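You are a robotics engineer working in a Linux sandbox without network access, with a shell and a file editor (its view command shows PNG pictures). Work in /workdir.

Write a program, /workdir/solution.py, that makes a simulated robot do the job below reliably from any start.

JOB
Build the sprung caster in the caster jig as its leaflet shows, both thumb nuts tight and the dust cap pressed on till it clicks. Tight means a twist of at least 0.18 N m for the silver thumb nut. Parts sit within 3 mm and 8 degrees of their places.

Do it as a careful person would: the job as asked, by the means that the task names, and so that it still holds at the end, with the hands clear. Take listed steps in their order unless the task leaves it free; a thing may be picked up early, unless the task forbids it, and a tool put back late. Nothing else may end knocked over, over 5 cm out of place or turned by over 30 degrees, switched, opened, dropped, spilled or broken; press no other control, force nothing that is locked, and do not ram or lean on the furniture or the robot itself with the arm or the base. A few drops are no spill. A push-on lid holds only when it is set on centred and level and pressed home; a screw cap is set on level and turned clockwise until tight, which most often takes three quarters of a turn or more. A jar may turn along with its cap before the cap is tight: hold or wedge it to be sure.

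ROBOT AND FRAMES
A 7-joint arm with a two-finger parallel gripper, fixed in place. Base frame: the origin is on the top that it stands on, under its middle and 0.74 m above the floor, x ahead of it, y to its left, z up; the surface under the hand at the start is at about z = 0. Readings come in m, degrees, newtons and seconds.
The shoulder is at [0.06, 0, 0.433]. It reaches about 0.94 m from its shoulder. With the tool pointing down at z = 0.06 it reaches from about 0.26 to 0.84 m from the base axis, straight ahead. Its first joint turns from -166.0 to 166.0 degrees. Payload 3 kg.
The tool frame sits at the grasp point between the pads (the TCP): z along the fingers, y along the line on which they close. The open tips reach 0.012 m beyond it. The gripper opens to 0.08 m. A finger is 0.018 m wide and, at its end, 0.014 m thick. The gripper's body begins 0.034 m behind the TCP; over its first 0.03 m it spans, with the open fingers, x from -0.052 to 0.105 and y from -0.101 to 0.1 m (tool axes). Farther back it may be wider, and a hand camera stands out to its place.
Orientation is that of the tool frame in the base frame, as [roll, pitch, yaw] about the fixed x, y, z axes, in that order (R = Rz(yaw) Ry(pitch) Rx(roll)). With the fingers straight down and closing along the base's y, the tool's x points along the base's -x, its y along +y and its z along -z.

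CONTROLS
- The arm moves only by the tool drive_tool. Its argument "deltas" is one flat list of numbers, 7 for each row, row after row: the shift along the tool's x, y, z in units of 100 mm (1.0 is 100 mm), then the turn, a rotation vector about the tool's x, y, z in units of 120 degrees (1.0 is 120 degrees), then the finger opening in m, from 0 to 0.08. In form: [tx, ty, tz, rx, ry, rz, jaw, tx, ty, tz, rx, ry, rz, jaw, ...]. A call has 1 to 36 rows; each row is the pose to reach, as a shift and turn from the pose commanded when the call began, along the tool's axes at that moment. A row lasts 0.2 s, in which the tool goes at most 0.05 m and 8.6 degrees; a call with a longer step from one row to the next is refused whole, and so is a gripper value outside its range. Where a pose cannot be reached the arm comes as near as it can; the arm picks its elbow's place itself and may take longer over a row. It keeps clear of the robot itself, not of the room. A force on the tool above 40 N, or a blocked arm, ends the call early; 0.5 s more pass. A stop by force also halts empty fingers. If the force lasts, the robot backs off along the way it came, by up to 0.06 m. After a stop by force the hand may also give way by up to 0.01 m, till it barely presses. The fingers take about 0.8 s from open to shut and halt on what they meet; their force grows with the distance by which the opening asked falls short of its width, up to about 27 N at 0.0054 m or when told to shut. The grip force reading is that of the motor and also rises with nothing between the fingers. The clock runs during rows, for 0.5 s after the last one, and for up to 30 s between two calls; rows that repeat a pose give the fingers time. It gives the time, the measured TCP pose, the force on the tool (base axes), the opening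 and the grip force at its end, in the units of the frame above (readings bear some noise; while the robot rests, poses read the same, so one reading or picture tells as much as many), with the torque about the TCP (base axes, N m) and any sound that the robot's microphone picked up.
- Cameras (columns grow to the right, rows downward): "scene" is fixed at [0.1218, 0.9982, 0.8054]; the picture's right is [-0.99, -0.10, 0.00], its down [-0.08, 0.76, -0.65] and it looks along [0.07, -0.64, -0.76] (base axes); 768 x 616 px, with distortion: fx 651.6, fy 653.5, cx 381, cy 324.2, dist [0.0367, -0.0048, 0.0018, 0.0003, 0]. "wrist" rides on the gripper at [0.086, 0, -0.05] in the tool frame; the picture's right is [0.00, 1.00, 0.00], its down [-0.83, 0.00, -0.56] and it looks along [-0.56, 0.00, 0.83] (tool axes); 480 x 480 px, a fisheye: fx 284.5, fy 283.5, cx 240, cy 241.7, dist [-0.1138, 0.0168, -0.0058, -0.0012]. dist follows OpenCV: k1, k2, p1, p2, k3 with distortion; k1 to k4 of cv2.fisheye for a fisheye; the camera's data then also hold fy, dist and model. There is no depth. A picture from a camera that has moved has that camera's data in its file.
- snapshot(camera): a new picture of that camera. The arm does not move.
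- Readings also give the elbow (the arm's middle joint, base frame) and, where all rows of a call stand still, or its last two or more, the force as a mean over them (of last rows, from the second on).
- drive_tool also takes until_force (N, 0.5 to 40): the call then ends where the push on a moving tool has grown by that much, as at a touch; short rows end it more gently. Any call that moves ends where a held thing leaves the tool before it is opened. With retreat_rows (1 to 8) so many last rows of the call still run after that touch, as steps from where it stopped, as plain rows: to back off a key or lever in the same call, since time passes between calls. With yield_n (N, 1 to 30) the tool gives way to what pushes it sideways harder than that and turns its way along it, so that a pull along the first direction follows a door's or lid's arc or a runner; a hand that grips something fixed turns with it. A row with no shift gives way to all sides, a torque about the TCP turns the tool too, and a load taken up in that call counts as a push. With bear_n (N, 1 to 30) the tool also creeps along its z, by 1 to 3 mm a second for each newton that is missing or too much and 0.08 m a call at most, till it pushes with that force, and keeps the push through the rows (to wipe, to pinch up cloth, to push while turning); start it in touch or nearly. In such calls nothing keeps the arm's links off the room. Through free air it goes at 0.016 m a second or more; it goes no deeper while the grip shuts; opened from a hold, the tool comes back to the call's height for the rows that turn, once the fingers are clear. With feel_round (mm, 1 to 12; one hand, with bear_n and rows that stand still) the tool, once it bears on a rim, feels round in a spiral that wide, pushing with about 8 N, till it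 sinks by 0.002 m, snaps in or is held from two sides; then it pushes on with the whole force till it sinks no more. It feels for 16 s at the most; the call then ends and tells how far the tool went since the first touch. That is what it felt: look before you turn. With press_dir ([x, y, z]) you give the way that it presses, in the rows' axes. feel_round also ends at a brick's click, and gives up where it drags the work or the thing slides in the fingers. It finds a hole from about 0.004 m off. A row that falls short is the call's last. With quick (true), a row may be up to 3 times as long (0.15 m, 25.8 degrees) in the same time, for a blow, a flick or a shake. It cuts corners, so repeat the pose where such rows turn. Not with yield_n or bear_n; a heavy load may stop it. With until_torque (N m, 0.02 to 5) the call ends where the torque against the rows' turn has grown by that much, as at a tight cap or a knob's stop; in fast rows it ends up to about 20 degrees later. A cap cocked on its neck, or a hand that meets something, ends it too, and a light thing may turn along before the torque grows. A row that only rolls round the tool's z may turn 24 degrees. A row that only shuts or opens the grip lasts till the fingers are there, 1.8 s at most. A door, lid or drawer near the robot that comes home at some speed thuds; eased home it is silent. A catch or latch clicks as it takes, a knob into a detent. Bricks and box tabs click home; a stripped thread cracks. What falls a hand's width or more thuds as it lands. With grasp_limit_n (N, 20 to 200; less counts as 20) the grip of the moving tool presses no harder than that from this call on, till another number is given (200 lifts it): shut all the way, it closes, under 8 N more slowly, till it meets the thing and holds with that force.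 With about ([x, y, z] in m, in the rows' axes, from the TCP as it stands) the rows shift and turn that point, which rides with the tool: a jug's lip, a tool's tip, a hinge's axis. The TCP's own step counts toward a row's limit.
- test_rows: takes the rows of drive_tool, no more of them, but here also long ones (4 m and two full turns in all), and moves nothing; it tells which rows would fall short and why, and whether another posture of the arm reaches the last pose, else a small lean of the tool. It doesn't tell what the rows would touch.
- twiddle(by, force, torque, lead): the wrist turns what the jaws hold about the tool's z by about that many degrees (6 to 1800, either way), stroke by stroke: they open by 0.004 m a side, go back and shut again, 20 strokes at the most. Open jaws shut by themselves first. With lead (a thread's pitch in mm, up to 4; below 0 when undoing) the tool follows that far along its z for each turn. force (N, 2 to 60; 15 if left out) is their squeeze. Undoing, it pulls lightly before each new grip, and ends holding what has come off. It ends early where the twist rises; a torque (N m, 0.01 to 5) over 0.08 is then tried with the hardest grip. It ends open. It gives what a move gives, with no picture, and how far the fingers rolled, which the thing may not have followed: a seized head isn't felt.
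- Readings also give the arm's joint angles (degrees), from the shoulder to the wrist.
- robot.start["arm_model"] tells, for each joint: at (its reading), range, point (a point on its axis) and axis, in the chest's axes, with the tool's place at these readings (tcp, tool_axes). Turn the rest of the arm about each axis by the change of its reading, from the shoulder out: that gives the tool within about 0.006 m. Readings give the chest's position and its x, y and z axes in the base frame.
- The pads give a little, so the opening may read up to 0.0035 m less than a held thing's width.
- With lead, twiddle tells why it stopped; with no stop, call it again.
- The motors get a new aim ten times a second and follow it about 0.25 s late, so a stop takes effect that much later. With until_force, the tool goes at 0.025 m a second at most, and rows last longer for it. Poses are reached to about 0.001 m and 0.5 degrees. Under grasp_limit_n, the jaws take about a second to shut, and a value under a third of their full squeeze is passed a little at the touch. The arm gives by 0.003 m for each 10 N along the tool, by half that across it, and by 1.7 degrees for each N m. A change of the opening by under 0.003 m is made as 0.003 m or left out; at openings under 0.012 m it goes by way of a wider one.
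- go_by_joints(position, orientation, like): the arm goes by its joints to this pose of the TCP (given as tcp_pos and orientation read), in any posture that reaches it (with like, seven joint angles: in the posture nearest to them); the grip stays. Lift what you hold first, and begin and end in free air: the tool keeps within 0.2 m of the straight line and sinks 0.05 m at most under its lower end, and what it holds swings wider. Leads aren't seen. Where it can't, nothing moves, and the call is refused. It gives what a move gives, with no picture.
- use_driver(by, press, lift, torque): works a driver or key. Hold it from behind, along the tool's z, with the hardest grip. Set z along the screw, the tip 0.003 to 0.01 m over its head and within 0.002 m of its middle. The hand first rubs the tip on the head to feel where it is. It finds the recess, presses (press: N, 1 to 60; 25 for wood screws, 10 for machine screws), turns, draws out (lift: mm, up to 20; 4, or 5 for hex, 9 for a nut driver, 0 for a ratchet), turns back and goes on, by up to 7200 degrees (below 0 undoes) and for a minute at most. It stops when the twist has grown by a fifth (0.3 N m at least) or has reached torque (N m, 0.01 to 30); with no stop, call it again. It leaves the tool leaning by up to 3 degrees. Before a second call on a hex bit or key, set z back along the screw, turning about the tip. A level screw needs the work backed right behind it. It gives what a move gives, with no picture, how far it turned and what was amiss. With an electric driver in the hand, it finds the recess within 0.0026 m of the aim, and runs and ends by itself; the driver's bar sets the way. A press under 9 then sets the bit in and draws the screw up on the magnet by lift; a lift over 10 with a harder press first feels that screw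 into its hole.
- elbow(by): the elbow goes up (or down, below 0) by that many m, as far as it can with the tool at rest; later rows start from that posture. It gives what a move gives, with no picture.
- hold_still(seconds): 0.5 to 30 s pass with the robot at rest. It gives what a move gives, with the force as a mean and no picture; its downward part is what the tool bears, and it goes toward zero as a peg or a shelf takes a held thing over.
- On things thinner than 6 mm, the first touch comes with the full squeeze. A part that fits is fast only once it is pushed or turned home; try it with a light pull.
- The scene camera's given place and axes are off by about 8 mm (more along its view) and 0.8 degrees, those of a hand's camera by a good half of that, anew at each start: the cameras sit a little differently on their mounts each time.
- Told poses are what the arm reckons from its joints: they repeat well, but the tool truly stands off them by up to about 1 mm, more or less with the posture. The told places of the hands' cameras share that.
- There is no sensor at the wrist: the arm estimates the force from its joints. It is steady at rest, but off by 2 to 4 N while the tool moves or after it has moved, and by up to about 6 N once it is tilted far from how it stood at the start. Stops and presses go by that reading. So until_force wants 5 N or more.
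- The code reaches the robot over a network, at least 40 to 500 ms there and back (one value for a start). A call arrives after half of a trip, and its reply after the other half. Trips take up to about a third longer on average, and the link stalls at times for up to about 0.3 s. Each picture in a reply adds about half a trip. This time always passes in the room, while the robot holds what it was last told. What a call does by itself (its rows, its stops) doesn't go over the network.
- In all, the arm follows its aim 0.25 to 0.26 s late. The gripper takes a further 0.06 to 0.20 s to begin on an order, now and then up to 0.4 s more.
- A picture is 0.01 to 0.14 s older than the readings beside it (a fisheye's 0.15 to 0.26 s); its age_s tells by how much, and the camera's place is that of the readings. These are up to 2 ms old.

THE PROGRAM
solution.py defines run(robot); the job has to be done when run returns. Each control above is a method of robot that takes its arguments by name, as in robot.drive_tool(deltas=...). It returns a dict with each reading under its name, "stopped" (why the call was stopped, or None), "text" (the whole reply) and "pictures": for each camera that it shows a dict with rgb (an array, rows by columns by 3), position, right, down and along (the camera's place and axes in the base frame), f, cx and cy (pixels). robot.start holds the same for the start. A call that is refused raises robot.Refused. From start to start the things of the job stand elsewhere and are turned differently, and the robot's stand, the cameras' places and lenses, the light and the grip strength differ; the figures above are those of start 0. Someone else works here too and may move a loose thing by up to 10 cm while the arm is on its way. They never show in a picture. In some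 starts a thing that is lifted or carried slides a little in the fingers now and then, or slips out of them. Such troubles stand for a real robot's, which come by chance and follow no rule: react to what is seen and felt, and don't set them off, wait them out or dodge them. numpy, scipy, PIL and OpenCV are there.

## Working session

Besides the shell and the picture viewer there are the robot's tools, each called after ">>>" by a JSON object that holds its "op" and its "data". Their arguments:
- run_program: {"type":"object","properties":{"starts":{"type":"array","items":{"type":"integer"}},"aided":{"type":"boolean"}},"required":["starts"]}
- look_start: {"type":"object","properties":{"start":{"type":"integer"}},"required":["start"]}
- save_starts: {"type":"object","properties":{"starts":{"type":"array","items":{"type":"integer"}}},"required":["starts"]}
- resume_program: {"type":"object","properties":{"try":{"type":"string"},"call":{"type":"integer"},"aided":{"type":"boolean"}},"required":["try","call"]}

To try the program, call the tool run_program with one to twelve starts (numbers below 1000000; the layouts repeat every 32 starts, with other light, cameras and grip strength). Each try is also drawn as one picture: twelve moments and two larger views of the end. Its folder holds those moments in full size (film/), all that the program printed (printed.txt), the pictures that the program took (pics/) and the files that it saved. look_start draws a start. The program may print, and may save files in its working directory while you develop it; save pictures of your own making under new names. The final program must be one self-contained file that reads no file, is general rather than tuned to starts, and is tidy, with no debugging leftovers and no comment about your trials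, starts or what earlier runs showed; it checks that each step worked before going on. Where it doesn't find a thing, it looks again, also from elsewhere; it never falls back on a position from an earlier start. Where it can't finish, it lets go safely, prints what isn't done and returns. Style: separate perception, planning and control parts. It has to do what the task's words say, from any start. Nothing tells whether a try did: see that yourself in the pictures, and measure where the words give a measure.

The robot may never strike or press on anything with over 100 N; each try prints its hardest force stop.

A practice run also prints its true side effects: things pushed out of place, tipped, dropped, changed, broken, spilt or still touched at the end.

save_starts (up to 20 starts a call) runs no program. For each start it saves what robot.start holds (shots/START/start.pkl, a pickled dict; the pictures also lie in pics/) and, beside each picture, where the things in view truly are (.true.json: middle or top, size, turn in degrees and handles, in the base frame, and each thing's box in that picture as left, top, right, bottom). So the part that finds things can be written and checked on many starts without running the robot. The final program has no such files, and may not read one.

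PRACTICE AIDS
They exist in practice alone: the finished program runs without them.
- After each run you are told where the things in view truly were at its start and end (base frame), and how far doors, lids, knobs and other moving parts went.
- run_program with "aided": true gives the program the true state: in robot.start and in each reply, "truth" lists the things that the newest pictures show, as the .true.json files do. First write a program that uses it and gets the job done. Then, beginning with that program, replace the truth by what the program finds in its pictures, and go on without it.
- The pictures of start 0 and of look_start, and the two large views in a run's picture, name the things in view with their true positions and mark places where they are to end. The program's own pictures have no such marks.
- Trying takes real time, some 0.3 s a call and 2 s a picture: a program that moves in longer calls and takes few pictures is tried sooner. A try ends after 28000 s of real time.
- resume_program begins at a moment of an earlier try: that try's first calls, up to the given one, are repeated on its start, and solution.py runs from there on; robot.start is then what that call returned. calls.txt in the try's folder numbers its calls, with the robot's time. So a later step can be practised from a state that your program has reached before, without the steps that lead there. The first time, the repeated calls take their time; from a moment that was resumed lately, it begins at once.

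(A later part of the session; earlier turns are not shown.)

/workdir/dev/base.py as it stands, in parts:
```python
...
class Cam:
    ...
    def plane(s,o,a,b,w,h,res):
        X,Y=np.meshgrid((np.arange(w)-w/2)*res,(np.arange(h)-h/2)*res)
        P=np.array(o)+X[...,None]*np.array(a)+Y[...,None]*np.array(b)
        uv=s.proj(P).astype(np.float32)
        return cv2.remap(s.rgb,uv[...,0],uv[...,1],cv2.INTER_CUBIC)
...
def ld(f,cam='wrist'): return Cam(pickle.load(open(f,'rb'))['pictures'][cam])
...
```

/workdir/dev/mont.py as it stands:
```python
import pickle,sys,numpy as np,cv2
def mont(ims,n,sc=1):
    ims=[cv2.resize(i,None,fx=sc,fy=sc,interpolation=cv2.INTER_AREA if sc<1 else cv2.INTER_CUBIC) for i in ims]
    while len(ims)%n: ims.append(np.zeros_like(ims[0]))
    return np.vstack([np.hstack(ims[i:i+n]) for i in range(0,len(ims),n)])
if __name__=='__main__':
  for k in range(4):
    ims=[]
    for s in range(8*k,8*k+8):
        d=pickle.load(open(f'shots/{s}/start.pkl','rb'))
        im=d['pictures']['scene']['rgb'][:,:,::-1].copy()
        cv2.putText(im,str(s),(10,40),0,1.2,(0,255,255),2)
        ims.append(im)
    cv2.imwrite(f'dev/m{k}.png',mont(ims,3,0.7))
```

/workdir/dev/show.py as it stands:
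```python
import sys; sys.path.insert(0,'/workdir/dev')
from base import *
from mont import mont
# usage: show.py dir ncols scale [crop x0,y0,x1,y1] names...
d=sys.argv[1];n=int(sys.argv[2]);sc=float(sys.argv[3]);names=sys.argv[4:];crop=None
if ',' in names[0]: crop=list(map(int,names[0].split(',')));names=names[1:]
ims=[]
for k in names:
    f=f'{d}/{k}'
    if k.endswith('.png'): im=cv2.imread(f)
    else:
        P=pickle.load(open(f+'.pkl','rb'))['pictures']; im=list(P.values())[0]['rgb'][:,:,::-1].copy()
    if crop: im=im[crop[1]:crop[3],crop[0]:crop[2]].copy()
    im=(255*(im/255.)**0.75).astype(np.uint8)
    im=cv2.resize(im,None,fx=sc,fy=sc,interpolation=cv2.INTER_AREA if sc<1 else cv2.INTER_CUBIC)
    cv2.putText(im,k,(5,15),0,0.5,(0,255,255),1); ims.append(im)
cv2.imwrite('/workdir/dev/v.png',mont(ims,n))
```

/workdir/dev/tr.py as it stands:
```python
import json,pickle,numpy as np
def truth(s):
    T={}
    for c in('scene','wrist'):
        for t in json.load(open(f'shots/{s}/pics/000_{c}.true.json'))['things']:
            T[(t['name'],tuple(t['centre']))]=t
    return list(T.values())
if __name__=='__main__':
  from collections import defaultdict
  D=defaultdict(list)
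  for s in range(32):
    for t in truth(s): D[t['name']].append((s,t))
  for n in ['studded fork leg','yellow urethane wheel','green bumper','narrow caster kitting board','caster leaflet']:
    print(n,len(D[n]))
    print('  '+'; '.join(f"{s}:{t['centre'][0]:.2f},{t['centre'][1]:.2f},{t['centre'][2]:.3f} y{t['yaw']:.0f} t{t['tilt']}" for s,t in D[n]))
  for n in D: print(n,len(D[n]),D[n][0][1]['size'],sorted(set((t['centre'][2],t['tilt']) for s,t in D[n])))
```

View /workdir/dev/v.png

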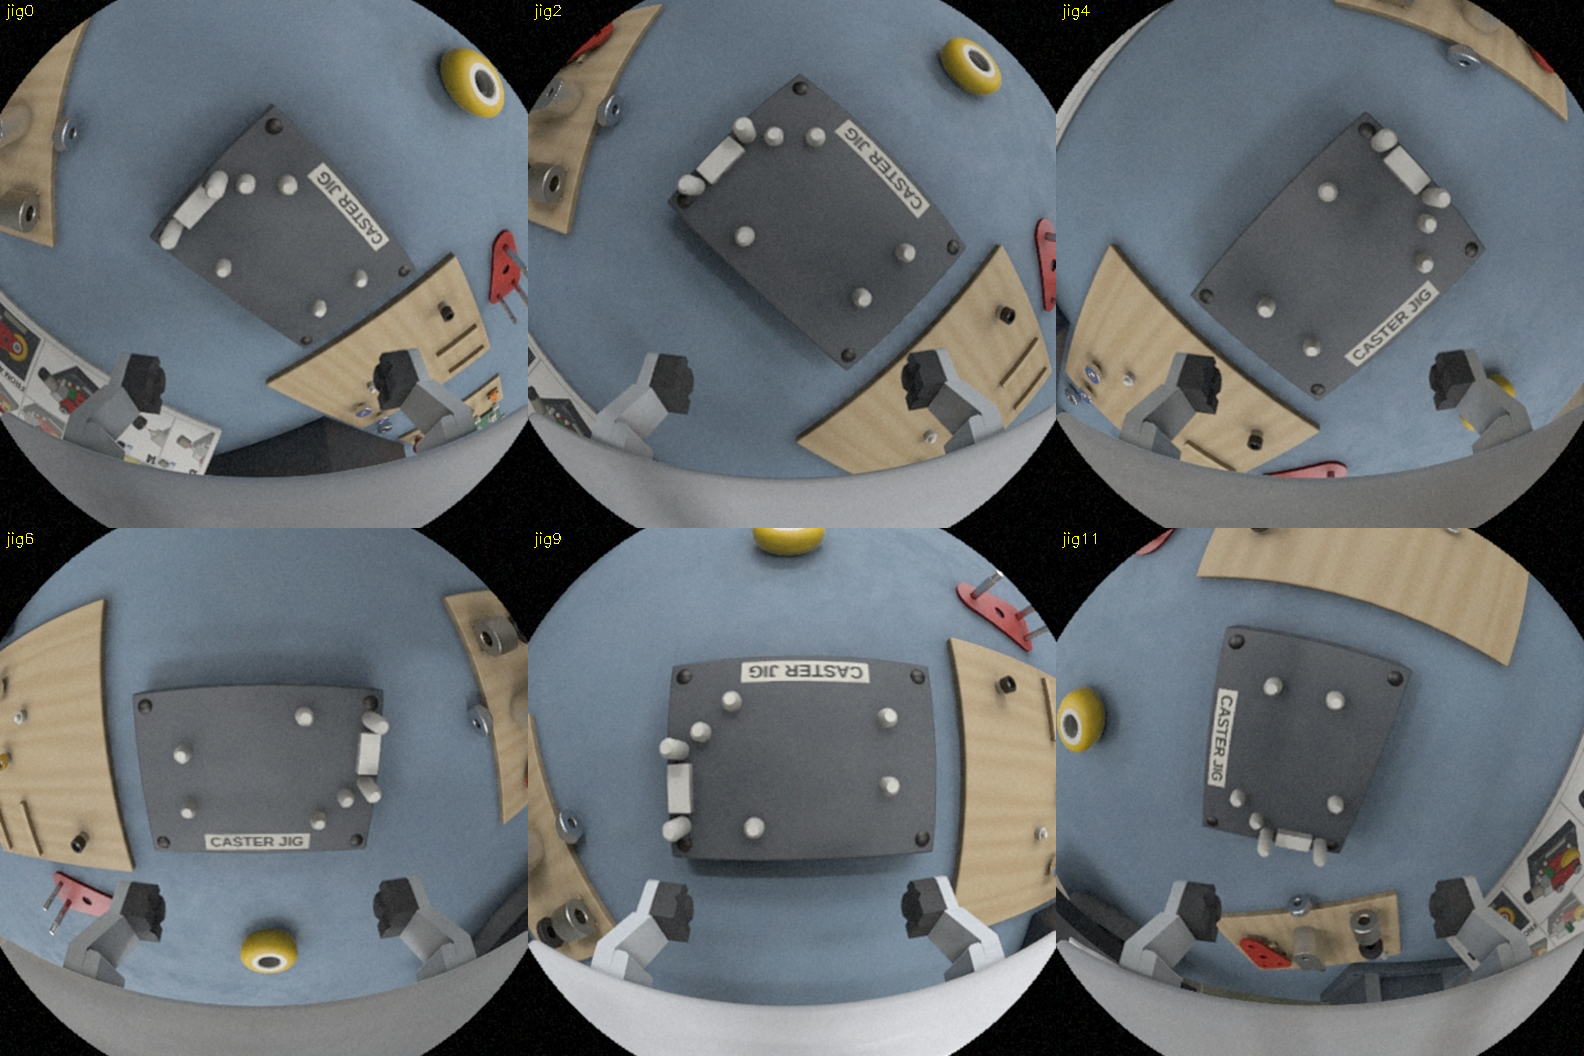

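```bash
cd /workdir; python3 dev/show.py runs/005_start3 4 1.6 120,70,360,310 leg0 leg1 leg2 wheel0 tube1 sp1 sp2 plain0 crown0 crown1 crown2 barrel0 barrel1 barrel2 nut0 nut1
```

```text
(no output)
```

View /workdir/dev/v.png

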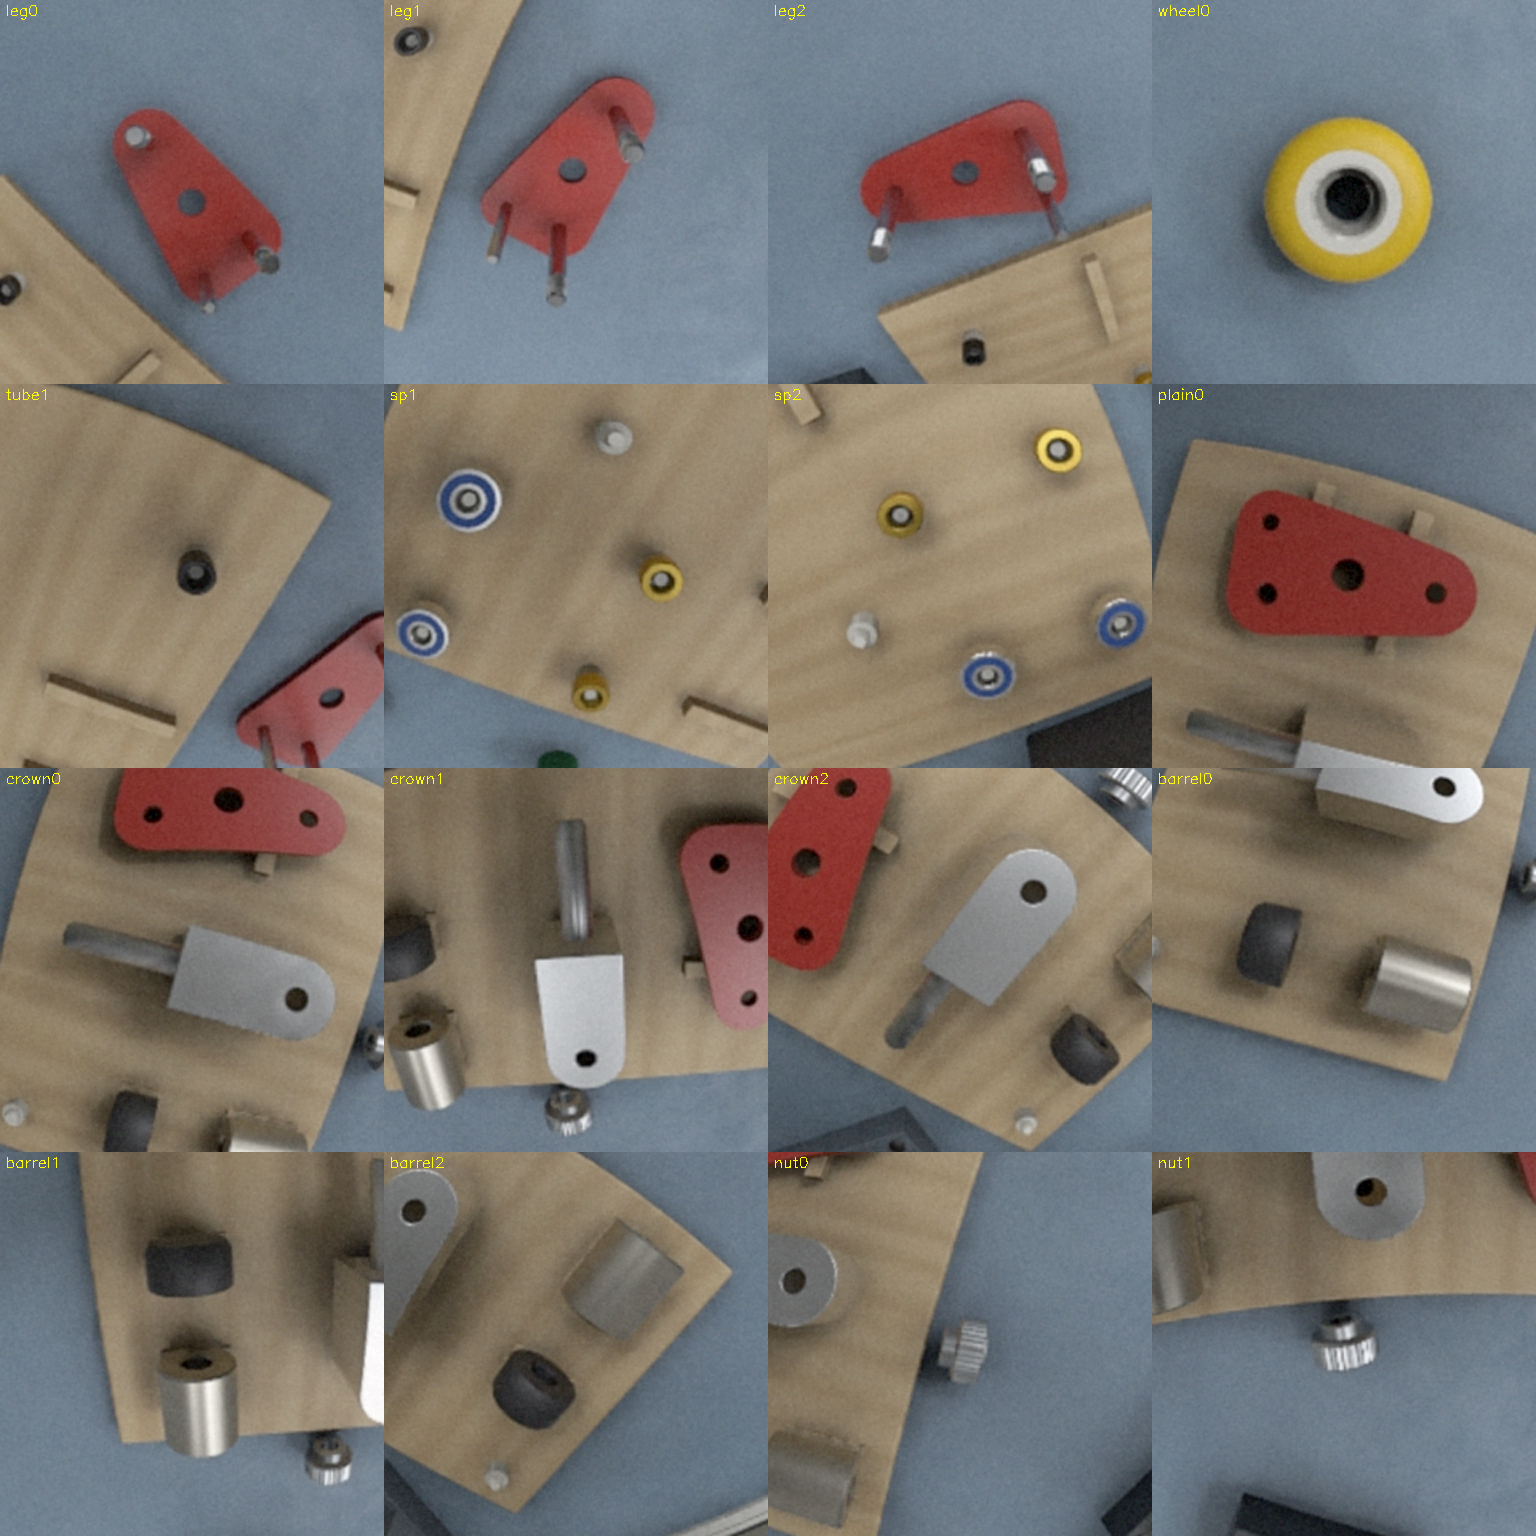

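```bash
cd /workdir; python3 - <<'E'
import sys; sys.path.insert(0,'dev')
from base import *
from tr import truth
from collections import defaultdict
rel=defaultdict(list)
for s in range(32):
    d=pickle.load(open(f'shots/{s}/start.pkl','rb')); T=truth(s)
    sh=np.array(d['arm_model']['point'][0])+d['chest position']
    g=lambda n:[t for t in T if t['name']==n]
    print(s,sh,np.round(d['tcp_pos'],2),round(d['orientation'][2]),'nuts',[(t['centre'],t['tilt']) for t in g('silver thumb nut')])
    for ref,names in (('plain fork leg',['fork crown','stem barrel','black dust cap','narrow caster kitting board']),('black crush tube',['gold axle spacer','blue-sealed bearing','wide caster kitting board'])):
        r=g(ref)[0];R=Rot.from_euler('z',r['yaw'],degrees=True).as_matrix()
        for n in names:
            for i,t in enumerate(g(n)):
                rel[n,i].append([*(R.T@(np.array(t['centre'])-r['centre'])),(t['yaw']-r['yaw']+90)%360-90])
for k,v in rel.items(): print(k,np.mean(v,0),np.std(v,0))
E
```

```text
0 [0.06   0.     0.4329] [0.46 0.16 0.29] 180 nuts [([0.24, 0.28, 0.008], 0), ([0.377, 0.331, 0.008], 0)]
1 [ 0.0601 -0.0002  0.4331] [0.24 0.35 0.28] -180 nuts [([0.453, 0.094, 0.008], 0), ([0.209, -0.137, 0.012], 54)]
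2 [0.06   0.0002 0.4329] [0.24 0.5  0.33] -180 nuts [([0.204, 0.162, 0.008], 0), ([0.627, 0.357, 0.008], 0)]
3 [0.06   0.0001 0.4329] [ 0.5  -0.06  0.36] 180 nuts [([0.845, 0.291, 0.008], 0), ([0.414, -0.041, 0.013], 90)]
4 [ 0.0602 -0.0001  0.4331] [0.51 0.15 0.29] -180 nuts [([0.415, 0.278, 0.008], 0), ([0.435, 0.029, 0.008], 180)]
5 [0.0599 0.     0.4329] [0.42 0.24 0.34] -180 nuts [([0.595, -0.095, 0.008], 0), ([0.663, -0.221, 0.008], 0)]
6 [0.06  0.    0.433] [0.49 0.27 0.26] 180 nuts [([0.648, 0.354, 0.008], 0), ([0.24, -0.325, 0.008], 0)]
7 [0.0601 0.     0.4329] [0.43 0.06 0.36] 180 nuts [([0.694, 0.103, 0.008], 0), ([0.323, 0.163, 0.008], 0)]
8 [0.06   0.0001 0.433 ] [0.46 0.28 0.32] 180 nuts [([0.624, 0.4, 0.008], 0), ([0.703, 0.256, 0.008], 0)]
9 [ 0.0599 -0.0001  0.4332] [ 0.32 -0.43  0.28] 180 nuts [([0.401, -0.332, 0.008], 0), ([0.025, -0.309, 0.008], 0)]
10 [0.0601 0.0001 0.4329] [0.48 0.03 0.32] -180 nuts [([0.716, 0.163, 0.008], 0), ([0.252, 0.119, 0.008], 0)]
11 [0.0598 0.     0.433 ] [0.   0.44 0.35] -180 nuts [([0.365, 0.488, 0.008], 0), ([0.162, 0.294, 0.008], 0)]
12 [0.0599 0.0001 0.4332] [0.33 0.33 0.3 ] 180 nuts [([0.194, 0.294, 0.008], 0), ([0.673, 0.138, 0.008], 0)]
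13 [ 0.06   -0.0001  0.4331] [0.55 0.09 0.26] -180 nuts [([0.756, 0.32, 0.008], 0), ([0.29, 0.057, 0.008], 0)]
14 [0.0599 0.0001 0.433 ] [0.23 0.39 0.34] 180 nuts [([0.357, 0.362, 0.018], 0), ([0.609, 0.446, 0.008], 0)]
15 [0.06   0.0001 0.4329] [0.2  0.44 0.35] 180 nuts [([0.572, 0.152, 0.008], 0), ([0.687, 0.468, 0.008], 0)]
16 [0.06  0.    0.433] [0.44 0.16 0.28] -180 nuts [([0.694, 0.433, 0.008], 0), ([0.474, 0.026, 0.008], 0)]
17 [ 0.0598 -0.0002  0.433 ] [0.37 0.36 0.35] 180 nuts [([0.403, 0.758, 0.008], 0), ([0.433, 0.365, 0.008], 0)]
18 [0.0599 0.     0.433 ] [0.1  0.49 0.3 ] 180 nuts [([0.149, 0.38, 0.008], 0), ([0.355, -0.021, 0.008], 0)]
19 [ 0.06   -0.0001  0.4331] [0.14 0.45 0.36] 180 nuts [([0.199, 0.367, 0.008], 0), ([0.374, -0.004, 0.008], 0)]
20 [0.0601 0.0001 0.4328] [ 0.45 -0.21  0.36] 180 nuts [([0.496, 0.269, 0.008], 0), ([0.338, 0.045, 0.008], 0)]
21 [ 0.0599 -0.0001  0.433 ] [0.48 0.07 0.3 ] 180 nuts [([0.544, 0.004, 0.008], 0), ([0.1, -0.248, 0.018], 0)]
22 [0.0597 0.     0.433 ] [0.46 0.32 0.29] 180 nuts [([0.353, 0.104, 0.008], 0), ([0.632, 0.368, 0.008], 0)]
23 [0.0601 0.     0.4328] [0.43 0.14 0.32] 180 nuts [([0.366, 0.071, 0.008], 0), ([0.269, -0.24, 0.008], 0)]
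24 [ 0.0602 -0.0001  0.4331] [0.49 0.26 0.31] -180 nuts [([0.338, 0.014, 0.008], 0), ([0.253, -0.263, 0.012], 53)]
25 [ 0.06   -0.0001  0.433 ] [ 0.48 -0.08  0.31] 180 nuts [([0.727, 0.4, 0.008], 0), ([0.276, -0.228, 0.008], 0)]
26 [0.0599 0.     0.4329] [ 0.28 -0.41  0.33] 180 nuts [([0.198, -0.055, 0.008], 0), ([0.581, -0.349, 0.008], 0)]
27 [0.0602 0.0002 0.433 ] [-0.03  0.45  0.35] 180 nuts [([0.47, 0.345, 0.008], 0), ([0.408, 0.335, 0.008], 0)]
28 [0.0601 0.     0.4332] [0.37 0.38 0.3 ] -180 nuts [([0.13, 0.323, 0.008], 0), ([0.646, 0.4, 0.008], 0)]
29 [0.0602 0.     0.433 ] [ 0.44 -0.21  0.33] 180 nuts [([0.451, -0.117, 0.01], 17), ([0.824, -0.179, 0.008], 0)]
30 [ 0.06   -0.0001  0.433 ] [0.52 0.21 0.32] 180 nuts [([0.311, 0.375, 0.008], 0), ([0.152, 0.327, 0.008], 0)]
31 [0.0599 0.0001 0.433 ] [0.45 0.33 0.34] -180 nuts [([0.806, 0.276, 0.008], 0), ([0.34, 0.036, 0.008], 0)]
('fork crown', 0) [ -0.0029   0.0691   0.009  201.4375] [0.0004 0.0004 0.     0.8268]
('stem barrel', 0) [ -0.0541   0.144    0.005  -14.5312] [0.0007 0.0004 0.     1.2987]
('black dust cap', 0) [  0.005   0.144   0.005 186.75 ] [0.0008 0.0003 0.     3.6657]
('narrow caster kitting board', 0) [-0.     0.069 -0.009  0.   ] [0.0004 0.0003 0.     0.    ]
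('gold axle spacer', 0) [-0.142   0.0799 -0.001   0.    ] [0.0005 0.0007 0.     0.    ]
('gold axle spacer', 1) [-0.0871  0.0799 -0.001   0.    ] [0.0004 0.0005 0.     0.    ]
('blue-sealed bearing', 0) [-0.1421  0.1499 -0.001   0.    ] [0.0007 0.0006 0.     0.    ]
('blue-sealed bearing', 1) [-0.0871  0.1499 -0.001   0.    ] [0.0007 0.0005 0.     0.    ]
('wide caster kitting board', 0) [-0.0621  0.08   -0.011   0.    ] [0.0006 0.0005 0.     0.    ]
```

```bash
cd /workdir; python3 - <<'E'
import sys; sys.path.insert(0,'dev')
from base import *
from mont import mont
ims=[]
a=np.radians(-135)
for n in ('jig9','jig6','jig7','jig11'):
    c=ld(f'runs/005_start3/{n}.pkl')
    im=c.plane([0.52,0.1,0.025],[np.cos(a),np.sin(a),0],[np.sin(a),-np.cos(a),0],760,600,0.00025)[:,:,::-1]
    im=(255*(im/255.)**0.7).astype(np.uint8).copy()
    for k in range(-4,5):
        cv2.line(im,(380+80*k,0),(380+80*k,600),(0,200,200),1);cv2.line(im,(0,300+80*k),(760,300+80*k),(0,200,200),1)
    ims.append(im)
cv2.imwrite('dev/v.png',mont(ims,2))
E
```

```text
(no output)
```

View /workdir/dev/v.png

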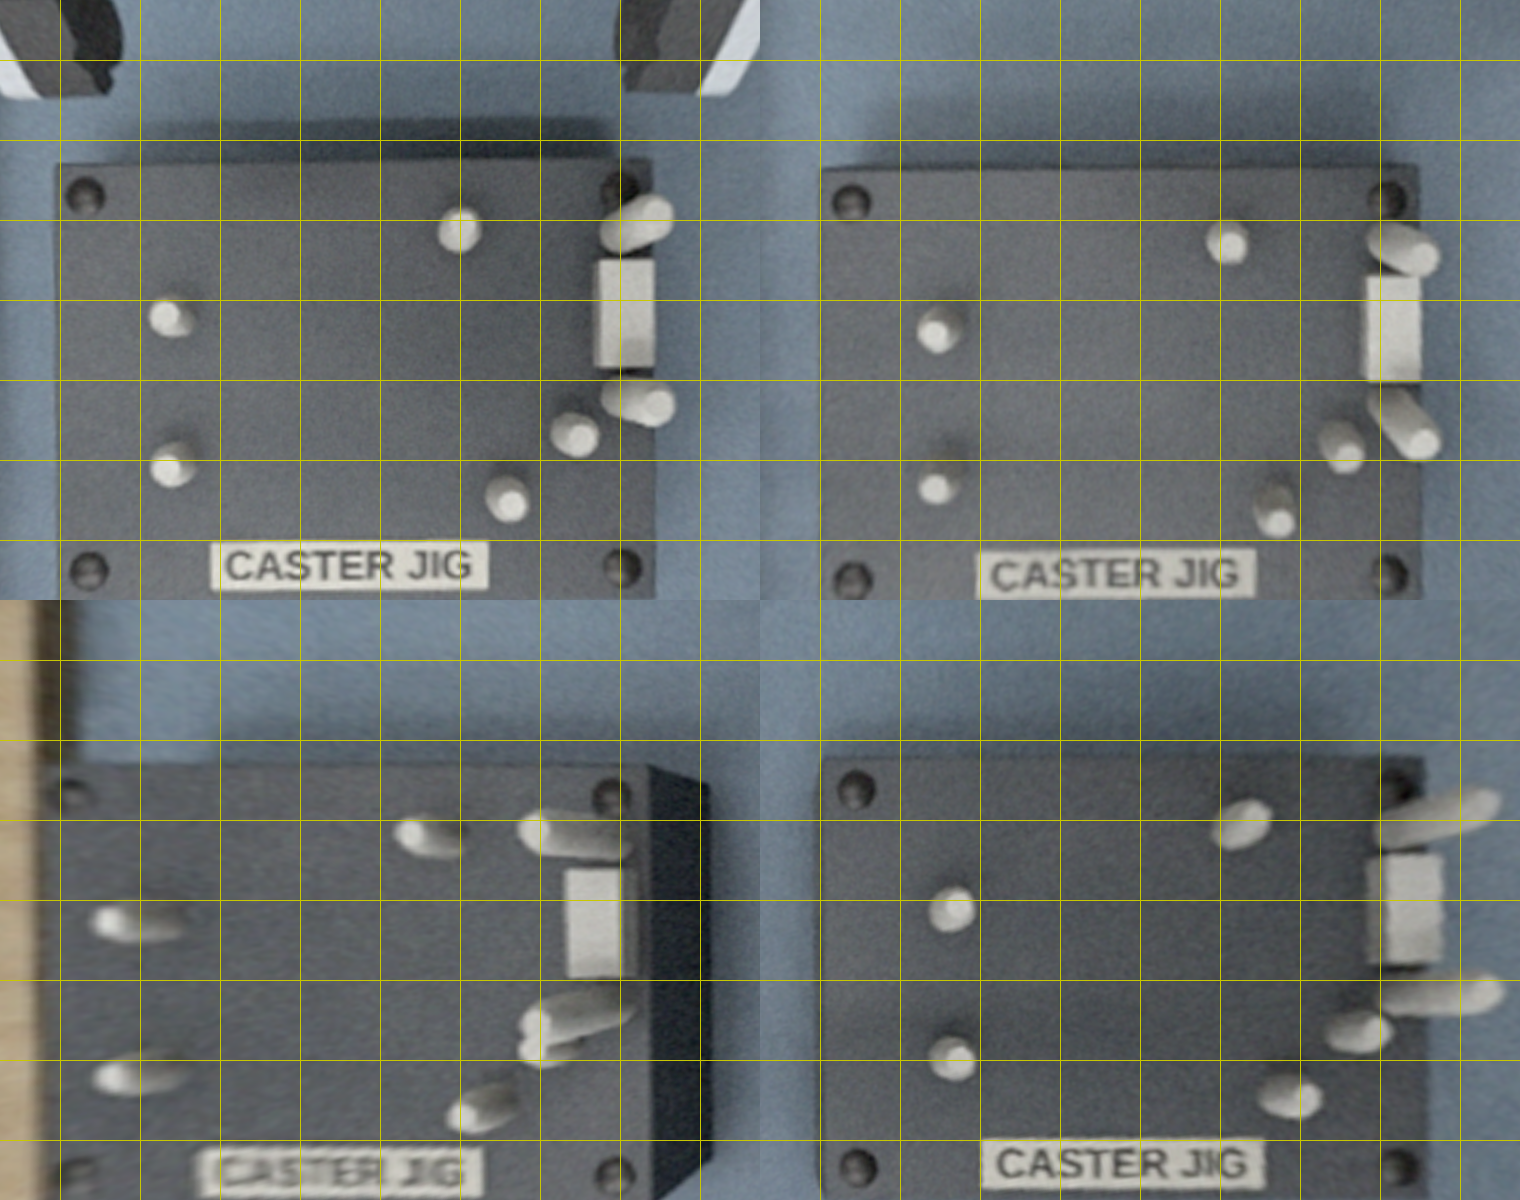

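```bash
mkdir -p /workdir/src; cd /workdir; cat > src/10_geometry.py <<'E'
import cv2
import numpy as np
from scipy import ndimage
from scipy.spatial.transform import Rotation

MM = 0.001
UP = np.array([0.0, 0.0, 1.0])


# =============================================================================
# Geometry: poses are 4 x 4 matrices, lengths are metres, angles are degrees
# =============================================================================

def unit(v):
    v = np.asarray(v, float)
    return v / (np.linalg.norm(v, axis=-1, keepdims=True) + 1e-12)


def pose(position=(0, 0, 0), axes=None):
    result = np.eye(4)
    result[:3, 3] = position
    if axes is not None:
        result[:3, :3] = axes
    return result


def shift(x=0.0, y=0.0, z=0.0):
    return pose((x, y, z))


def turn(axis, degrees):
    """A turn about "x", "y", "z" or about a vector."""
    axis = np.eye(3)["xyz".index(axis)] if isinstance(axis, str) else unit(axis)
    return pose(axes=cv2.Rodrigues(axis * np.radians(degrees))[0])


def nudge(six):
    """The pose of a shift (m) and a rotation vector (radians)."""
    return pose(six[:3], cv2.Rodrigues(np.array(six[3:6], float))[0])


def inverse(p):
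    return pose(-p[:3, :3].T @ p[:3, 3], p[:3, :3].T)


def apply(p, points):
    return np.asarray(points, float) @ p[:3, :3].T + p[:3, 3]


def rotation_vector(p):
    return Rotation.from_matrix(p[:3, :3]).as_rotvec(degrees=True)


def angle_between(a, b):
    return float(np.degrees(np.arccos(np.clip(unit(a) @ unit(b), -1, 1))))


def heading(v):
    return float(np.degrees(np.arctan2(v[1], v[0])))


def distance(a, b):
    return float(np.linalg.norm(np.asarray(a) - np.asarray(b)))


def frame(position, z, x_hint=(1.0, 0.013, 0.007)):
    """The pose with this z axis whose x axis is nearest to the hint."""
    z = unit(z)
    y = unit(np.cross(z, x_hint))
    return pose(position, np.column_stack([np.cross(y, z), y, z]))


def between(a, b, share):
    """The pose that share of the way from a to b."""
    rotation = np.radians(rotation_vector(inverse(a) @ b)) * share
    return pose(a[:3, 3] + share * (b[:3, 3] - a[:3, 3]), a[:3, :3] @ cv2.Rodrigues(rotation)[0])


def circle(radius, centre=(0, 0), count=24):
    a = 2 * np.pi * np.arange(count) / count
    return np.column_stack([np.cos(a), np.sin(a)]) * radius + centre


def divided(corners, counts):
    """A closed outline with each side cut into that many pieces."""
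    corners = np.asarray(corners, float)
    counts = np.resize(counts, len(corners))
    sides = zip(corners, np.roll(corners, -1, 0), counts)
    return np.vstack([np.linspace(a, b, n, endpoint=False) for a, b, n in sides])


def rectangle(x0, x1, y0, y1, counts=(4, 4)):
    return divided([(x0, y0), (x1, y0), (x1, y1), (x0, y1)], counts)


def belt(discs, arc_count=8, side_count=10):
    """The outline of a belt drawn round discs (x, y, radius), listed anticlockwise."""
    discs = np.asarray(discs, float)
    step = np.roll(discs, -1, 0) - discs
    leaving = np.arctan2(step[:, 1], step[:, 0]) - np.arccos(-step[:, 2] / np.hypot(step[:, 0], step[:, 1]))
    corners = []
    for disc, first, last in zip(discs, np.roll(leaving, 1), leaving):
        a = np.linspace(first, first + (last - first) % (2 * np.pi), arc_count + 1)
        corners.append(disc[:2] + disc[2] * np.column_stack([np.cos(a), np.sin(a)]))
    return divided(np.vstack(corners), [1] * arc_count + [side_count])


class Shape:
    """A rigid thing as convex bodies and edge pieces; it is built in millimetres."""

    def __init__(self):
        self.points = np.zeros((0, 3))
        self.spans = np.zeros((0, 3))
        self.faces = np.zeros((0, 2, 3))
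        self.outline_weight = np.zeros(0)
        self.crease_weight = np.zeros(0)
        self.bodies = []

    def _add_edges(self, start, end, face_a, face_b, outline, crease):
        start, end, face_a, face_b = (v.reshape(-1, 3) for v in (start, end, face_a, face_b))
        self.points = np.vstack([self.points, (start + end) / 2])
        self.spans = np.vstack([self.spans, end - start])
        self.faces = np.vstack([self.faces, np.stack([face_a, face_b], 1)])
        self.outline_weight = np.append(self.outline_weight, np.full(len(start), outline))
        self.crease_weight = np.append(self.crease_weight, np.resize(crease, len(start)))

    def _add_body(self, rings, creases, at, weight):
        rings = apply(np.eye(4) if at is None else at, np.asarray(rings) * MM)
        ahead = np.roll(rings, -1, 1)
        sides = unit(np.cross(ahead[:-1] - rings[:-1], rings[1:] - rings[:-1]))
        axis = np.broadcast_to(UP if at is None else at[:3, 2], sides[:1].shape)
        faces = np.concatenate([-axis, sides, axis])
        self._add_edges(rings, ahead, faces[:-1], faces[1:], weight, weight * np.repeat(creases, rings.shape[1]))
        behind = np.roll(sides, 1, 1)
        sharp = (sides * behind).sum(-1).ravel() < 0.5
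        self._add_edges(rings[:-1], rings[1:], sides, behind, weight, weight * 0.5 * sharp)
        anchors = np.concatenate([rings, rings[-1:]])
        planes = np.concatenate([faces, (faces * anchors).sum(-1, keepdims=True)], -1).reshape(-1, 4)
        corners = rings.reshape(-1, 3)
        self.bodies.append((np.unique(planes.round(6), axis=0), corners))
        return self

    def prism(self, outline, bottom, top, at=None, weight=1.0, creases=(0.3, 0.7), layers=1):
        heights = np.linspace(bottom, top, layers + 1)
        rings = [np.column_stack([outline, np.full(len(outline), z)]) for z in heights]
        return self._add_body(rings, [creases[0]] + [0] * (layers - 1) + [creases[1]], at, weight)

    def lathe(self, profile, centre=(0, 0), at=None, weight=1.0, count=24):
        """A round body; each entry of the profile is (radius, height, how plainly that ring shows)."""
        rings = [np.column_stack([circle(r, centre, count), np.full(count, z)]) for r, z, _ in profile]
        return self._add_body(rings, [entry[2] for entry in profile], at, weight)

    def mark(self, outline, height, facing=1, at=None, weight=1.0):
        """A line on a flat face: the rim of a hole or a change of colour."""
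        at = np.eye(4) if at is None else at
        ring = apply(at, np.column_stack([outline, np.full(len(outline), height)]) * MM)
        face = np.broadcast_to(facing * at[:3, 2], ring.shape)
        self._add_edges(ring, np.roll(ring, -1, 0), face, face, 0.0, weight)
        return self

    def corners(self):
        return np.vstack([corners for _, corners in self.bodies])

    def hides(self, points, eye, skin=0.25 * MM):
        """Which of the points lie behind or inside a body, seen from the eye (all in this shape's frame)."""
        hidden = np.zeros(len(points), bool)
        sight = eye - points
        for planes, _ in self.bodies:
            room = planes[:, 3] - skin - points @ planes[:, :3].T
            rate = sight @ planes[:, :3].T
            crossing = room / np.where(np.abs(rate) < 1e-12, 1e-12, rate)
            enters = np.where(rate < 0, crossing, 0).max(1)
            leaves = np.where(rate >= 0, crossing, 1).min(1)
            hidden |= leaves > np.maximum(enters, 0)
        return hidden

    def visible(self, eye):
        """The edge pieces that show from the eye, and their weights."""
        facing = np.einsum("nkj,nj->nk", self.faces, unit(eye - self.points))
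        is_outline = (facing[:, 0] > 0) != (facing[:, 1] > 0)
        weight = np.where(is_outline, self.outline_weight, self.crease_weight * (facing.min(1) > 0.12))
        index = np.flatnonzero(weight > 0)
        index = index[~self.hides(self.points[index], eye)]
        return index, weight[index]
E
cat > src/20_view.py <<'E'


# =============================================================================
# Perception: pictures and the fitting of shapes to their edges
# =============================================================================

class View:
    """One picture with its lens and the pose of its camera."""

    def __init__(self, picture, correction=np.eye(4)):
        u, _, vt = np.linalg.svd(np.column_stack([picture["right"], picture["down"], picture["along"]]))
        self.told = pose(picture["position"], u @ vt)
        self.pose = self.told @ correction
        self.focal = np.array([picture["f"], picture.get("fy", picture["f"])], float)
        self.centre = np.array([picture["cx"], picture["cy"]], float)
        self.dist = np.array(picture.get("dist", np.zeros(5)), float)
        self.fisheye = picture.get("model") == "fisheye"
        self.rgb = np.asarray(picture["rgb"])
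        self.usable = np.zeros(self.rgb.shape[:2], np.uint8)
        self.usable[3:-3, 3:-3] = 1
        self.blockers = []
        self._slopes = None

    @property
    def eye(self):
        return self.pose[:3, 3]

    def pixel_of(self, q):
        """Pixels of points given in the camera's frame."""
        if self.fisheye:
            radius = np.hypot(q[..., 0], q[..., 1]) + 1e-12
            angle = np.minimum(np.arctan2(radius, q[..., 2]), 1.35)
            bent = angle * np.polyval([*self.dist[3::-1], 1], angle ** 2)
            return q[..., :2] * (bent / radius)[..., None] * self.focal + self.centre
        depth = np.maximum(q[..., 2], 1e-3)
        x, y = np.clip(q[..., 0] / depth, -1.5, 1.5), np.clip(q[..., 1] / depth, -1.5, 1.5)
        k1, k2, p1, p2, k3 = self.dist
        r2 = x * x + y * y
        radial = 1 + r2 * (k1 + r2 * (k2 + r2 * k3))
        flat = [x * radial + 2 * p1 * x * y + p2 * (r2 + 2 * x * x), y * radial + p1 * (r2 + 2 * y * y) + 2 * p2 * x * y]
        return np.stack(flat, -1) * self.focal + self.centre

    def project(self, points):
        return self.pixel_of(apply(inverse(self.pose), points))

    def ray(self, pixels):
        flat = (np.asarray(pixels, float) - self.centre) / self.focal
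        if self.fisheye:
            bent = np.hypot(flat[..., 0], flat[..., 1]) + 1e-12
            angle = bent
            for _ in range(12):
                angle = np.minimum(bent / np.polyval([*self.dist[3::-1], 1], angle ** 2), 1.35)
            q = np.concatenate([flat * (np.sin(angle) / bent)[..., None], np.cos(angle)[..., None]], -1)
        else:
            flat = cv2.undistortPoints(flat.reshape(-1, 1, 2), np.eye(3), self.dist).reshape(flat.shape)
            q = unit(np.concatenate([flat, np.ones_like(flat[..., :1])], -1))
        return q @ self.pose[:3, :3].T

    def at_height(self, pixels, z):
        ray = self.ray(pixels)
        return self.eye + ray * ((z - self.eye[2]) / np.minimum(ray[..., 2], -1e-3))[..., None]

    def shows(self, pixels):
        return sample(self.usable, pixels, cv2.INTER_NEAREST) > 0

    def slopes(self):
        """Colour gradients, along the columns and along the rows."""
        if self._slopes is None:
            toned = np.sqrt(self.rgb.astype(np.float32) / max(float(np.percentile(self.rgb, 90)), 40.0) + 0.02)
            red, green, blue = cv2.split(toned)
            channels = [cv2.GaussianBlur((red + green + blue) / 3, (0, 0), 0.6),
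                        cv2.GaussianBlur(red - blue, (0, 0), 0.8) * 0.8,
                        cv2.GaussianBlur(green - (red + blue) / 2, (0, 0), 0.8) * 0.8]
            colour = cv2.merge(channels)
            self._slopes = cv2.Scharr(colour, -1, 1, 0) / 32, cv2.Scharr(colour, -1, 0, 1) / 32
        return self._slopes


def sample(image, pixels, mode=cv2.INTER_LINEAR):
    """The image's values at an array of (column, row) places; zero outside."""
    pixels = np.asarray(pixels, np.float32)
    count = pixels.size // 2
    padded = np.zeros((count // 1024 + 1, 1024, 2), np.float32)
    padded.reshape(-1, 2)[:count] = pixels.reshape(-1, 2)
    values = cv2.remap(image, padded, None, mode)
    return values.reshape(-1, *image.shape[2:])[:count].reshape(*pixels.shape[:-1], *image.shape[2:])


def edges_in_view(shape, view, in_camera):
    """The shape's edge pieces that the picture should show: index, pixel, normal and weight."""
    index, weight = shape.visible(inverse(in_camera)[:3, 3])
    points = apply(in_camera, shape.points[index])
    half = shape.spans[index] @ in_camera[:3, :3].T / 2
    pixel = view.pixel_of(points)
    along = view.pixel_of(points + half) - view.pixel_of(points - half)
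    keep = view.shows(pixel)
    for blocker, where in view.blockers:
        to_blocker = inverse(where) @ view.pose
        keep &= ~blocker.hides(apply(to_blocker, points), to_blocker[:3, 3])
    weight = weight * np.minimum(np.linalg.norm(along, axis=1), 6.0) / 3.0
    return index[keep], pixel[keep], unit(along[keep, ::-1] * [1, -1]), weight[keep]


def edge_strength(view, pixel, normal):
    """How sharply the colour changes along the normal at these pixels."""
    across, down = view.slopes()
    slope = sample(across, pixel) * normal[..., :1] + sample(down, pixel) * normal[..., 1:]
    return np.linalg.norm(slope, axis=-1)


def nearest_edges(view, pixel, normal, reach):
    """For each pixel the offset along its normal to the likeliest edge, and how clear that edge is."""
    step = 0.5
    offsets = np.arange(-reach - step, reach + 1.5 * step, step)
    line = pixel[:, None] + offsets[:, None] * normal[:, None]
    side = normal[:, None, ::-1] * [1, -1]
    strength = sum(edge_strength(view, line + k * side, normal[:, None]) for k in (-1, 0, 1)) / 3
    left, middle, right = strength[:, :-2], strength[:, 1:-1], strength[:, 2:]
    merit = np.sqrt(middle) * np.exp(-0.7 * (offsets[1:-1] / reach) ** 2) * (middle >= left) * (middle > right)
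    best = np.arange(len(pixel)), merit.argmax(1)
    bend = np.minimum(left[best] - 2 * middle[best] + right[best], -1e-9)
    offset = offsets[1:-1][best[1]] + step * np.clip((left[best] - right[best]) / (2 * bend), -1, 1)
    return offset, np.clip((middle[best] - 0.008) / 0.025, 0, 1) * (merit[best] > 0)


def solve_edges(shape, views, in_camera, spread, reaches):
    """Find the parameters for which in_camera(parameters, view) lays the shape on the pictures' edges.

    The spread tells how far each parameter may stray from zero. Returns the parameters and
    the share of the expected edges that the pictures bear out.
    """
    spread = np.asarray(spread, float)
    values, support = np.zeros(len(spread)), 0.0
    for reach in reaches:
        rows, offsets, weights, expected = [], [], [], 1e-9
        for view in views:
            index, pixel, normal, weight = edges_in_view(shape, view, in_camera(values, view))
            if len(index) == 0:
                continue
            offset, clarity = nearest_edges(view, pixel, normal, reach)
            moved = [view.pixel_of(apply(in_camera(values + 1e-5 * e, view), shape.points[index]))
                     for e in np.eye(len(values))]
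            rows.append(np.column_stack([((m - pixel) * normal).sum(1) / 1e-5 for m in moved]))
            offsets.append(offset)
            weights.append(weight * clarity)
            expected += weight.sum()
        if not rows:
            break
        rows, offsets, weights = np.vstack(rows), np.concatenate(offsets), np.concatenate(weights)
        change, scale = np.zeros(len(values)), max(0.25 * reach, 0.45)
        for _ in range(5):
            trust = weights / (1 + ((offsets - rows @ change) / scale) ** 2)
            change = np.linalg.solve(rows.T @ (rows * trust[:, None]) + np.diag(spread ** -2.0),
                                     rows.T @ (trust * offsets) - values / spread ** 2)
        values = values + change
        support = float(weights @ np.exp(-0.5 * ((offsets - rows @ change) / 0.7) ** 2) / expected)
    return values, support


def fit(shape, views, guess, spread, reaches=(6, 4, 3, 2, 2)):
    """Refine a pose. The spread is (x, y, z in m, then turns about x, y, z in degrees), in its own axes."""
    spread = np.maximum(np.array([*spread[:3], *np.radians(spread[3:])]), 1e-6)
    values, support = solve_edges(shape, views, lambda v, view: inverse(view.pose) @ guess @ nudge(v), spread, reaches)
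    return guess @ nudge(values), support
E
cat > dev/lib.py <<'E'
import glob,pickle,sys,time,json
sys.path.insert(0,'/workdir/dev')
for _f in sorted(glob.glob('/workdir/src/*.py')):
    exec(compile(open(_f).read(),_f,'exec'))
from mont import mont
np.set_printoptions(precision=4,suppress=True,linewidth=170)
MOUNT0=pose([0.086,0,-0.05],np.array([[0,1,0],[-0.8267,0,-0.5625],[-0.5625,0,0.8267]]).T)
def handmask(v):
    yy,xx=np.mgrid[:480,:480]
    v.usable[(np.hypot(xx-240,yy-241)>262)|(yy>400)]=0
def lv(f,corr=np.eye(4),cam='wrist',fing=True):
    o=pickle.load(open(f,'rb')); v=View(o['pictures'][cam],corr); v.o=o
    if cam=='wrist':
        handmask(v)
        if fing: v.usable[315:,50:160]=0; v.usable[315:,330:440]=0
    return v
def draw(v,items,size=120,sc=4,centre=None,gamma=0.7):
    px=[edges_in_view(s,v,inverse(v.pose)@p)[1] for s,p in items]
    allp=np.vstack(px)
    c=centre if centre is not None else ((allp.min(0)+allp.max(0))/2 if len(allp) else v.project(items[0][1][:3,3]))
    o=np.array(c)-size/2
    M=np.array([[sc,0,-o[0]*sc],[0,sc,-o[1]*sc]],float)
    im=cv2.warpAffine(np.ascontiguousarray(v.rgb[:,:,::-1]),M,(int(size*sc),int(size*sc)),flags=cv2.INTER_CUBIC)
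    im=(255*(im/255.)**gamma).astype(np.uint8)
    for k,p in enumerate(px):
        for q in p: cv2.circle(im,tuple(np.round((q-o)*sc*16).astype(int).tolist()),16,[(0,255,0),(255,0,255),(0,255,255),(255,255,0)][k%4],-1,cv2.LINE_AA,4)
    return im
def bundle(build,par,sig,views,place,reaches=(8,6,4,3,2,2,2),pv=None):
    """fit shape parameters too. build(par)->Shape, place(par,k,view)->in_camera"""
    par=np.array(par,float);p0=par.copy();sig=np.array(sig,float)
    for reach in reaches:
        S=build(par);h=np.minimum(sig*1e-3,1e-3)
        Ss=[build(par+h*e).points for e in np.eye(len(par))]
        J=[];r=[];w=[];vi=[]
        for k,v in enumerate(views):
            idx,px,n,wt=edges_in_view(S,v,place(par,k,v))
            if not len(idx): continue
            off,cl=nearest_edges(v,px,n,reach)
            J.append(np.column_stack([((v.pixel_of(apply(place(par+h*e,k,v),P[idx]))-px)*n).sum(1)/hh for e,P,hh in zip(np.eye(len(par)),Ss,h)]))
            r.append(off);w.append(wt*cl);vi.append(np.full(len(off),k))
        J=np.vstack(J);r=np.concatenate(r);w=np.concatenate(w);vi=np.concatenate(vi);d=np.zeros(len(par));sc=max(.25*reach,.45)
        for _ in range(6):
            t=w/(1+((r-J@d)/sc)**2);H=J.T@(J*t[:,None])+np.diag(sig**-2.)
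            d=np.linalg.solve(H,J.T@(t*r)-(par-p0)/sig**2)
        par+=d
    e=r-J@d
    print('rms per view',np.round([np.sqrt(np.average(np.minimum(e[vi==k]**2,1),weights=w[vi==k]+1e-9)) for k in np.unique(vi)],2))
    return par,np.sqrt(np.diag(np.linalg.inv(H)))
E
cat > dev/ba_jig.py <<'E'
from lib import *
V=[lv(f'/workdir/runs/005_start3/jig{k}.pkl') for k in range(12)]
names='cx cy cz rx ry rz x y z yaw tx ty L W p0x p0y p1x p1y p2x p2y p3x p3y p4x p4y t0x t0y t1x t1y r rt hs ht ch bx0 bx1 by0 by1 bh lx0 lx1 ly0 ly1 sx sy sr'.split()
p0=[0]*6+[0,0,0,0,0,0,75,55,-45.1,16.2,-45.1,-20,25.9,37.7,37.4,-28,54.1,-12.5,66.1,37.7,66.1,-3.7,5,3,12,24,4,60,73,4,30.7,6,-36,33,-51.7,-39.5,67,47,4.5]
sig=[5]*3+[1]*3+[10,10,5,3,.001,.001]+[1]*(len(p0)-12)
for n in('hs','ht'): sig[names.index(n)]=4
def build(p):
    P=dict(zip(names,p));S=Shape()
    S.prism(rectangle(-P['L'],P['L'],-P['W'],P['W'],(24,18)),0,25,weight=0.5,creases=(0,0.7))
    for k in range(7):
        h=25+(P['hs'] if k<5 else P['ht']);r=P['r']
        S.lathe([(r,25,0),(r,(25+h-P['ch'])/2,0),(r,h-P['ch'],0),(P['rt'],h,0.7)],p[14+2*k:16+2*k],count=16)
    S.prism(rectangle(P['bx0'],P['bx1'],P['by0'],P['by1'],(4,8)),25,25+P['bh'])
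    S.mark(rectangle(P['lx0'],P['lx1'],P['ly0'],P['ly1'],(20,4)),25)
    for a in(-1,1):
        for b in(-1,1): S.mark(circle(P['sr'],(a*P['sx'],b*P['sy']),12),25,weight=.5)
    return S
corr=lambda p:nudge([*(p[:3]*MM),*np.radians(p[3:6])])
J0=pose([0.52,0.1,0])@turn('z',-135)@shift(-.006,-.0205)
jp=lambda p:J0@shift(*(p[6:9]*MM))@turn('z',p[9])@turn('x',p[10])@turn('y',p[11])
place=lambda p,k,v:inverse(v.told@corr(p))@jp(p)
s1=np.array(sig);s1[12:]=0.001
p,_=bundle(build,p0,s1,V,place,(10,8,6,4,3))
p,sd=bundle(build,p,sig,V,place,(5,4,3,2,2,2))
print(' '.join(f'{n}={a:.2f}({b:.2f})' for n,a,b in zip(names,p,sd)))
pickle.dump((corr(p),jp(p)),open('/workdir/dev/cal3.pkl','wb'))
for v in V: v.pose=v.told@corr(p)
cv2.imwrite('/workdir/dev/v.png',mont([draw(V[k],[(build(p),jp(p))],290,2.6) for k in(7,11)],2))
# per view residual pose
S=build(p)
for v in V:
    q,s=fit(S,[v],jp(p),(.01,.01,.01,.001,.001,3),(3,2,2)); print((q[:3,3]-jp(p)[:3,3])*1000,rotation_vector(inverse(jp(p))@q)[2].round(2),round(s,2))
E
cd dev; time python3 ba_jig.py
```

```text
rms per view [0.71 0.66 0.67 0.64 0.63 0.77 0.68 0.72 0.68 0.66 0.64 0.67]
rms per view [0.43 0.39 0.45 0.42 0.47 0.49 0.41 0.49 0.37 0.36 0.37 0.4 ]
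cx=-2.42(0.15) cy=-0.16(0.14) cz=-4.32(0.19) rx=0.03(0.04) ry=0.39(0.04) rz=0.66(0.06) x=0.28(0.05) y=-0.49(0.05) z=2.56(0.10) yaw=-0.17(0.06) tx=-0.00(0.00) ty=0.00(0.00) L=75.91(0.10) W=55.72(0.08) p0x=-44.50(0.10) p0y=16.99(0.09) p1x=-44.47(0.10) p1y=-19.82(0.09) p2x=26.69(0.09) p2y=37.73(0.09) p3x=37.98(0.09) p3y=-29.03(0.09) p4x=54.72(0.10) p4y=-13.20(0.08) t0x=67.27(0.11) t0y=37.21(0.09) t1x=67.30(0.10) t1y=-4.11(0.08) r=5.10(0.03) rt=3.32(0.04) hs=8.98(0.13) ht=22.19(0.16) ch=3.82(0.19) bx0=60.34(0.10) bx1=73.32(0.10) by0=3.58(0.10) by1=29.66(0.11) bh=5.71(0.14) lx0=-36.68(0.12) lx1=33.65(0.11) ly0=-52.49(0.08) ly1=-40.05(0.07) sx=67.36(0.10) sy=47.42(0.09) sr=5.18(0.05)
[0.1349 0.0645 0.0144] -0.0 0.76
[0.1246 0.0422 0.0488] 0.02 0.8
[-0.0381 -0.1957 -0.0252] 0.04 0.82
[-0.0778 -0.028   0.0655] 0.02 0.8
[ 0.0006  0.2213 -0.1392] 0.01 0.79
[ 0.0188 -0.2703  0.0058] -0.09 0.72
[ 0.0734 -0.0076 -0.0556] -0.03 0.77
[-0.2633 -0.3794  0.5079] -0.01 0.75
[-0.0567  0.1116 -0.1303] -0.01 0.84
[-0.1051  0.0184  0.1399] 0.02 0.84
[ 0.0943 -0.1288 -0.0003] -0.03 0.87
[-0.0131  0.0325  0.1744] -0.04 0.82
real	0m6.750s
user	0m7.487s
sys	0m0.348s
```

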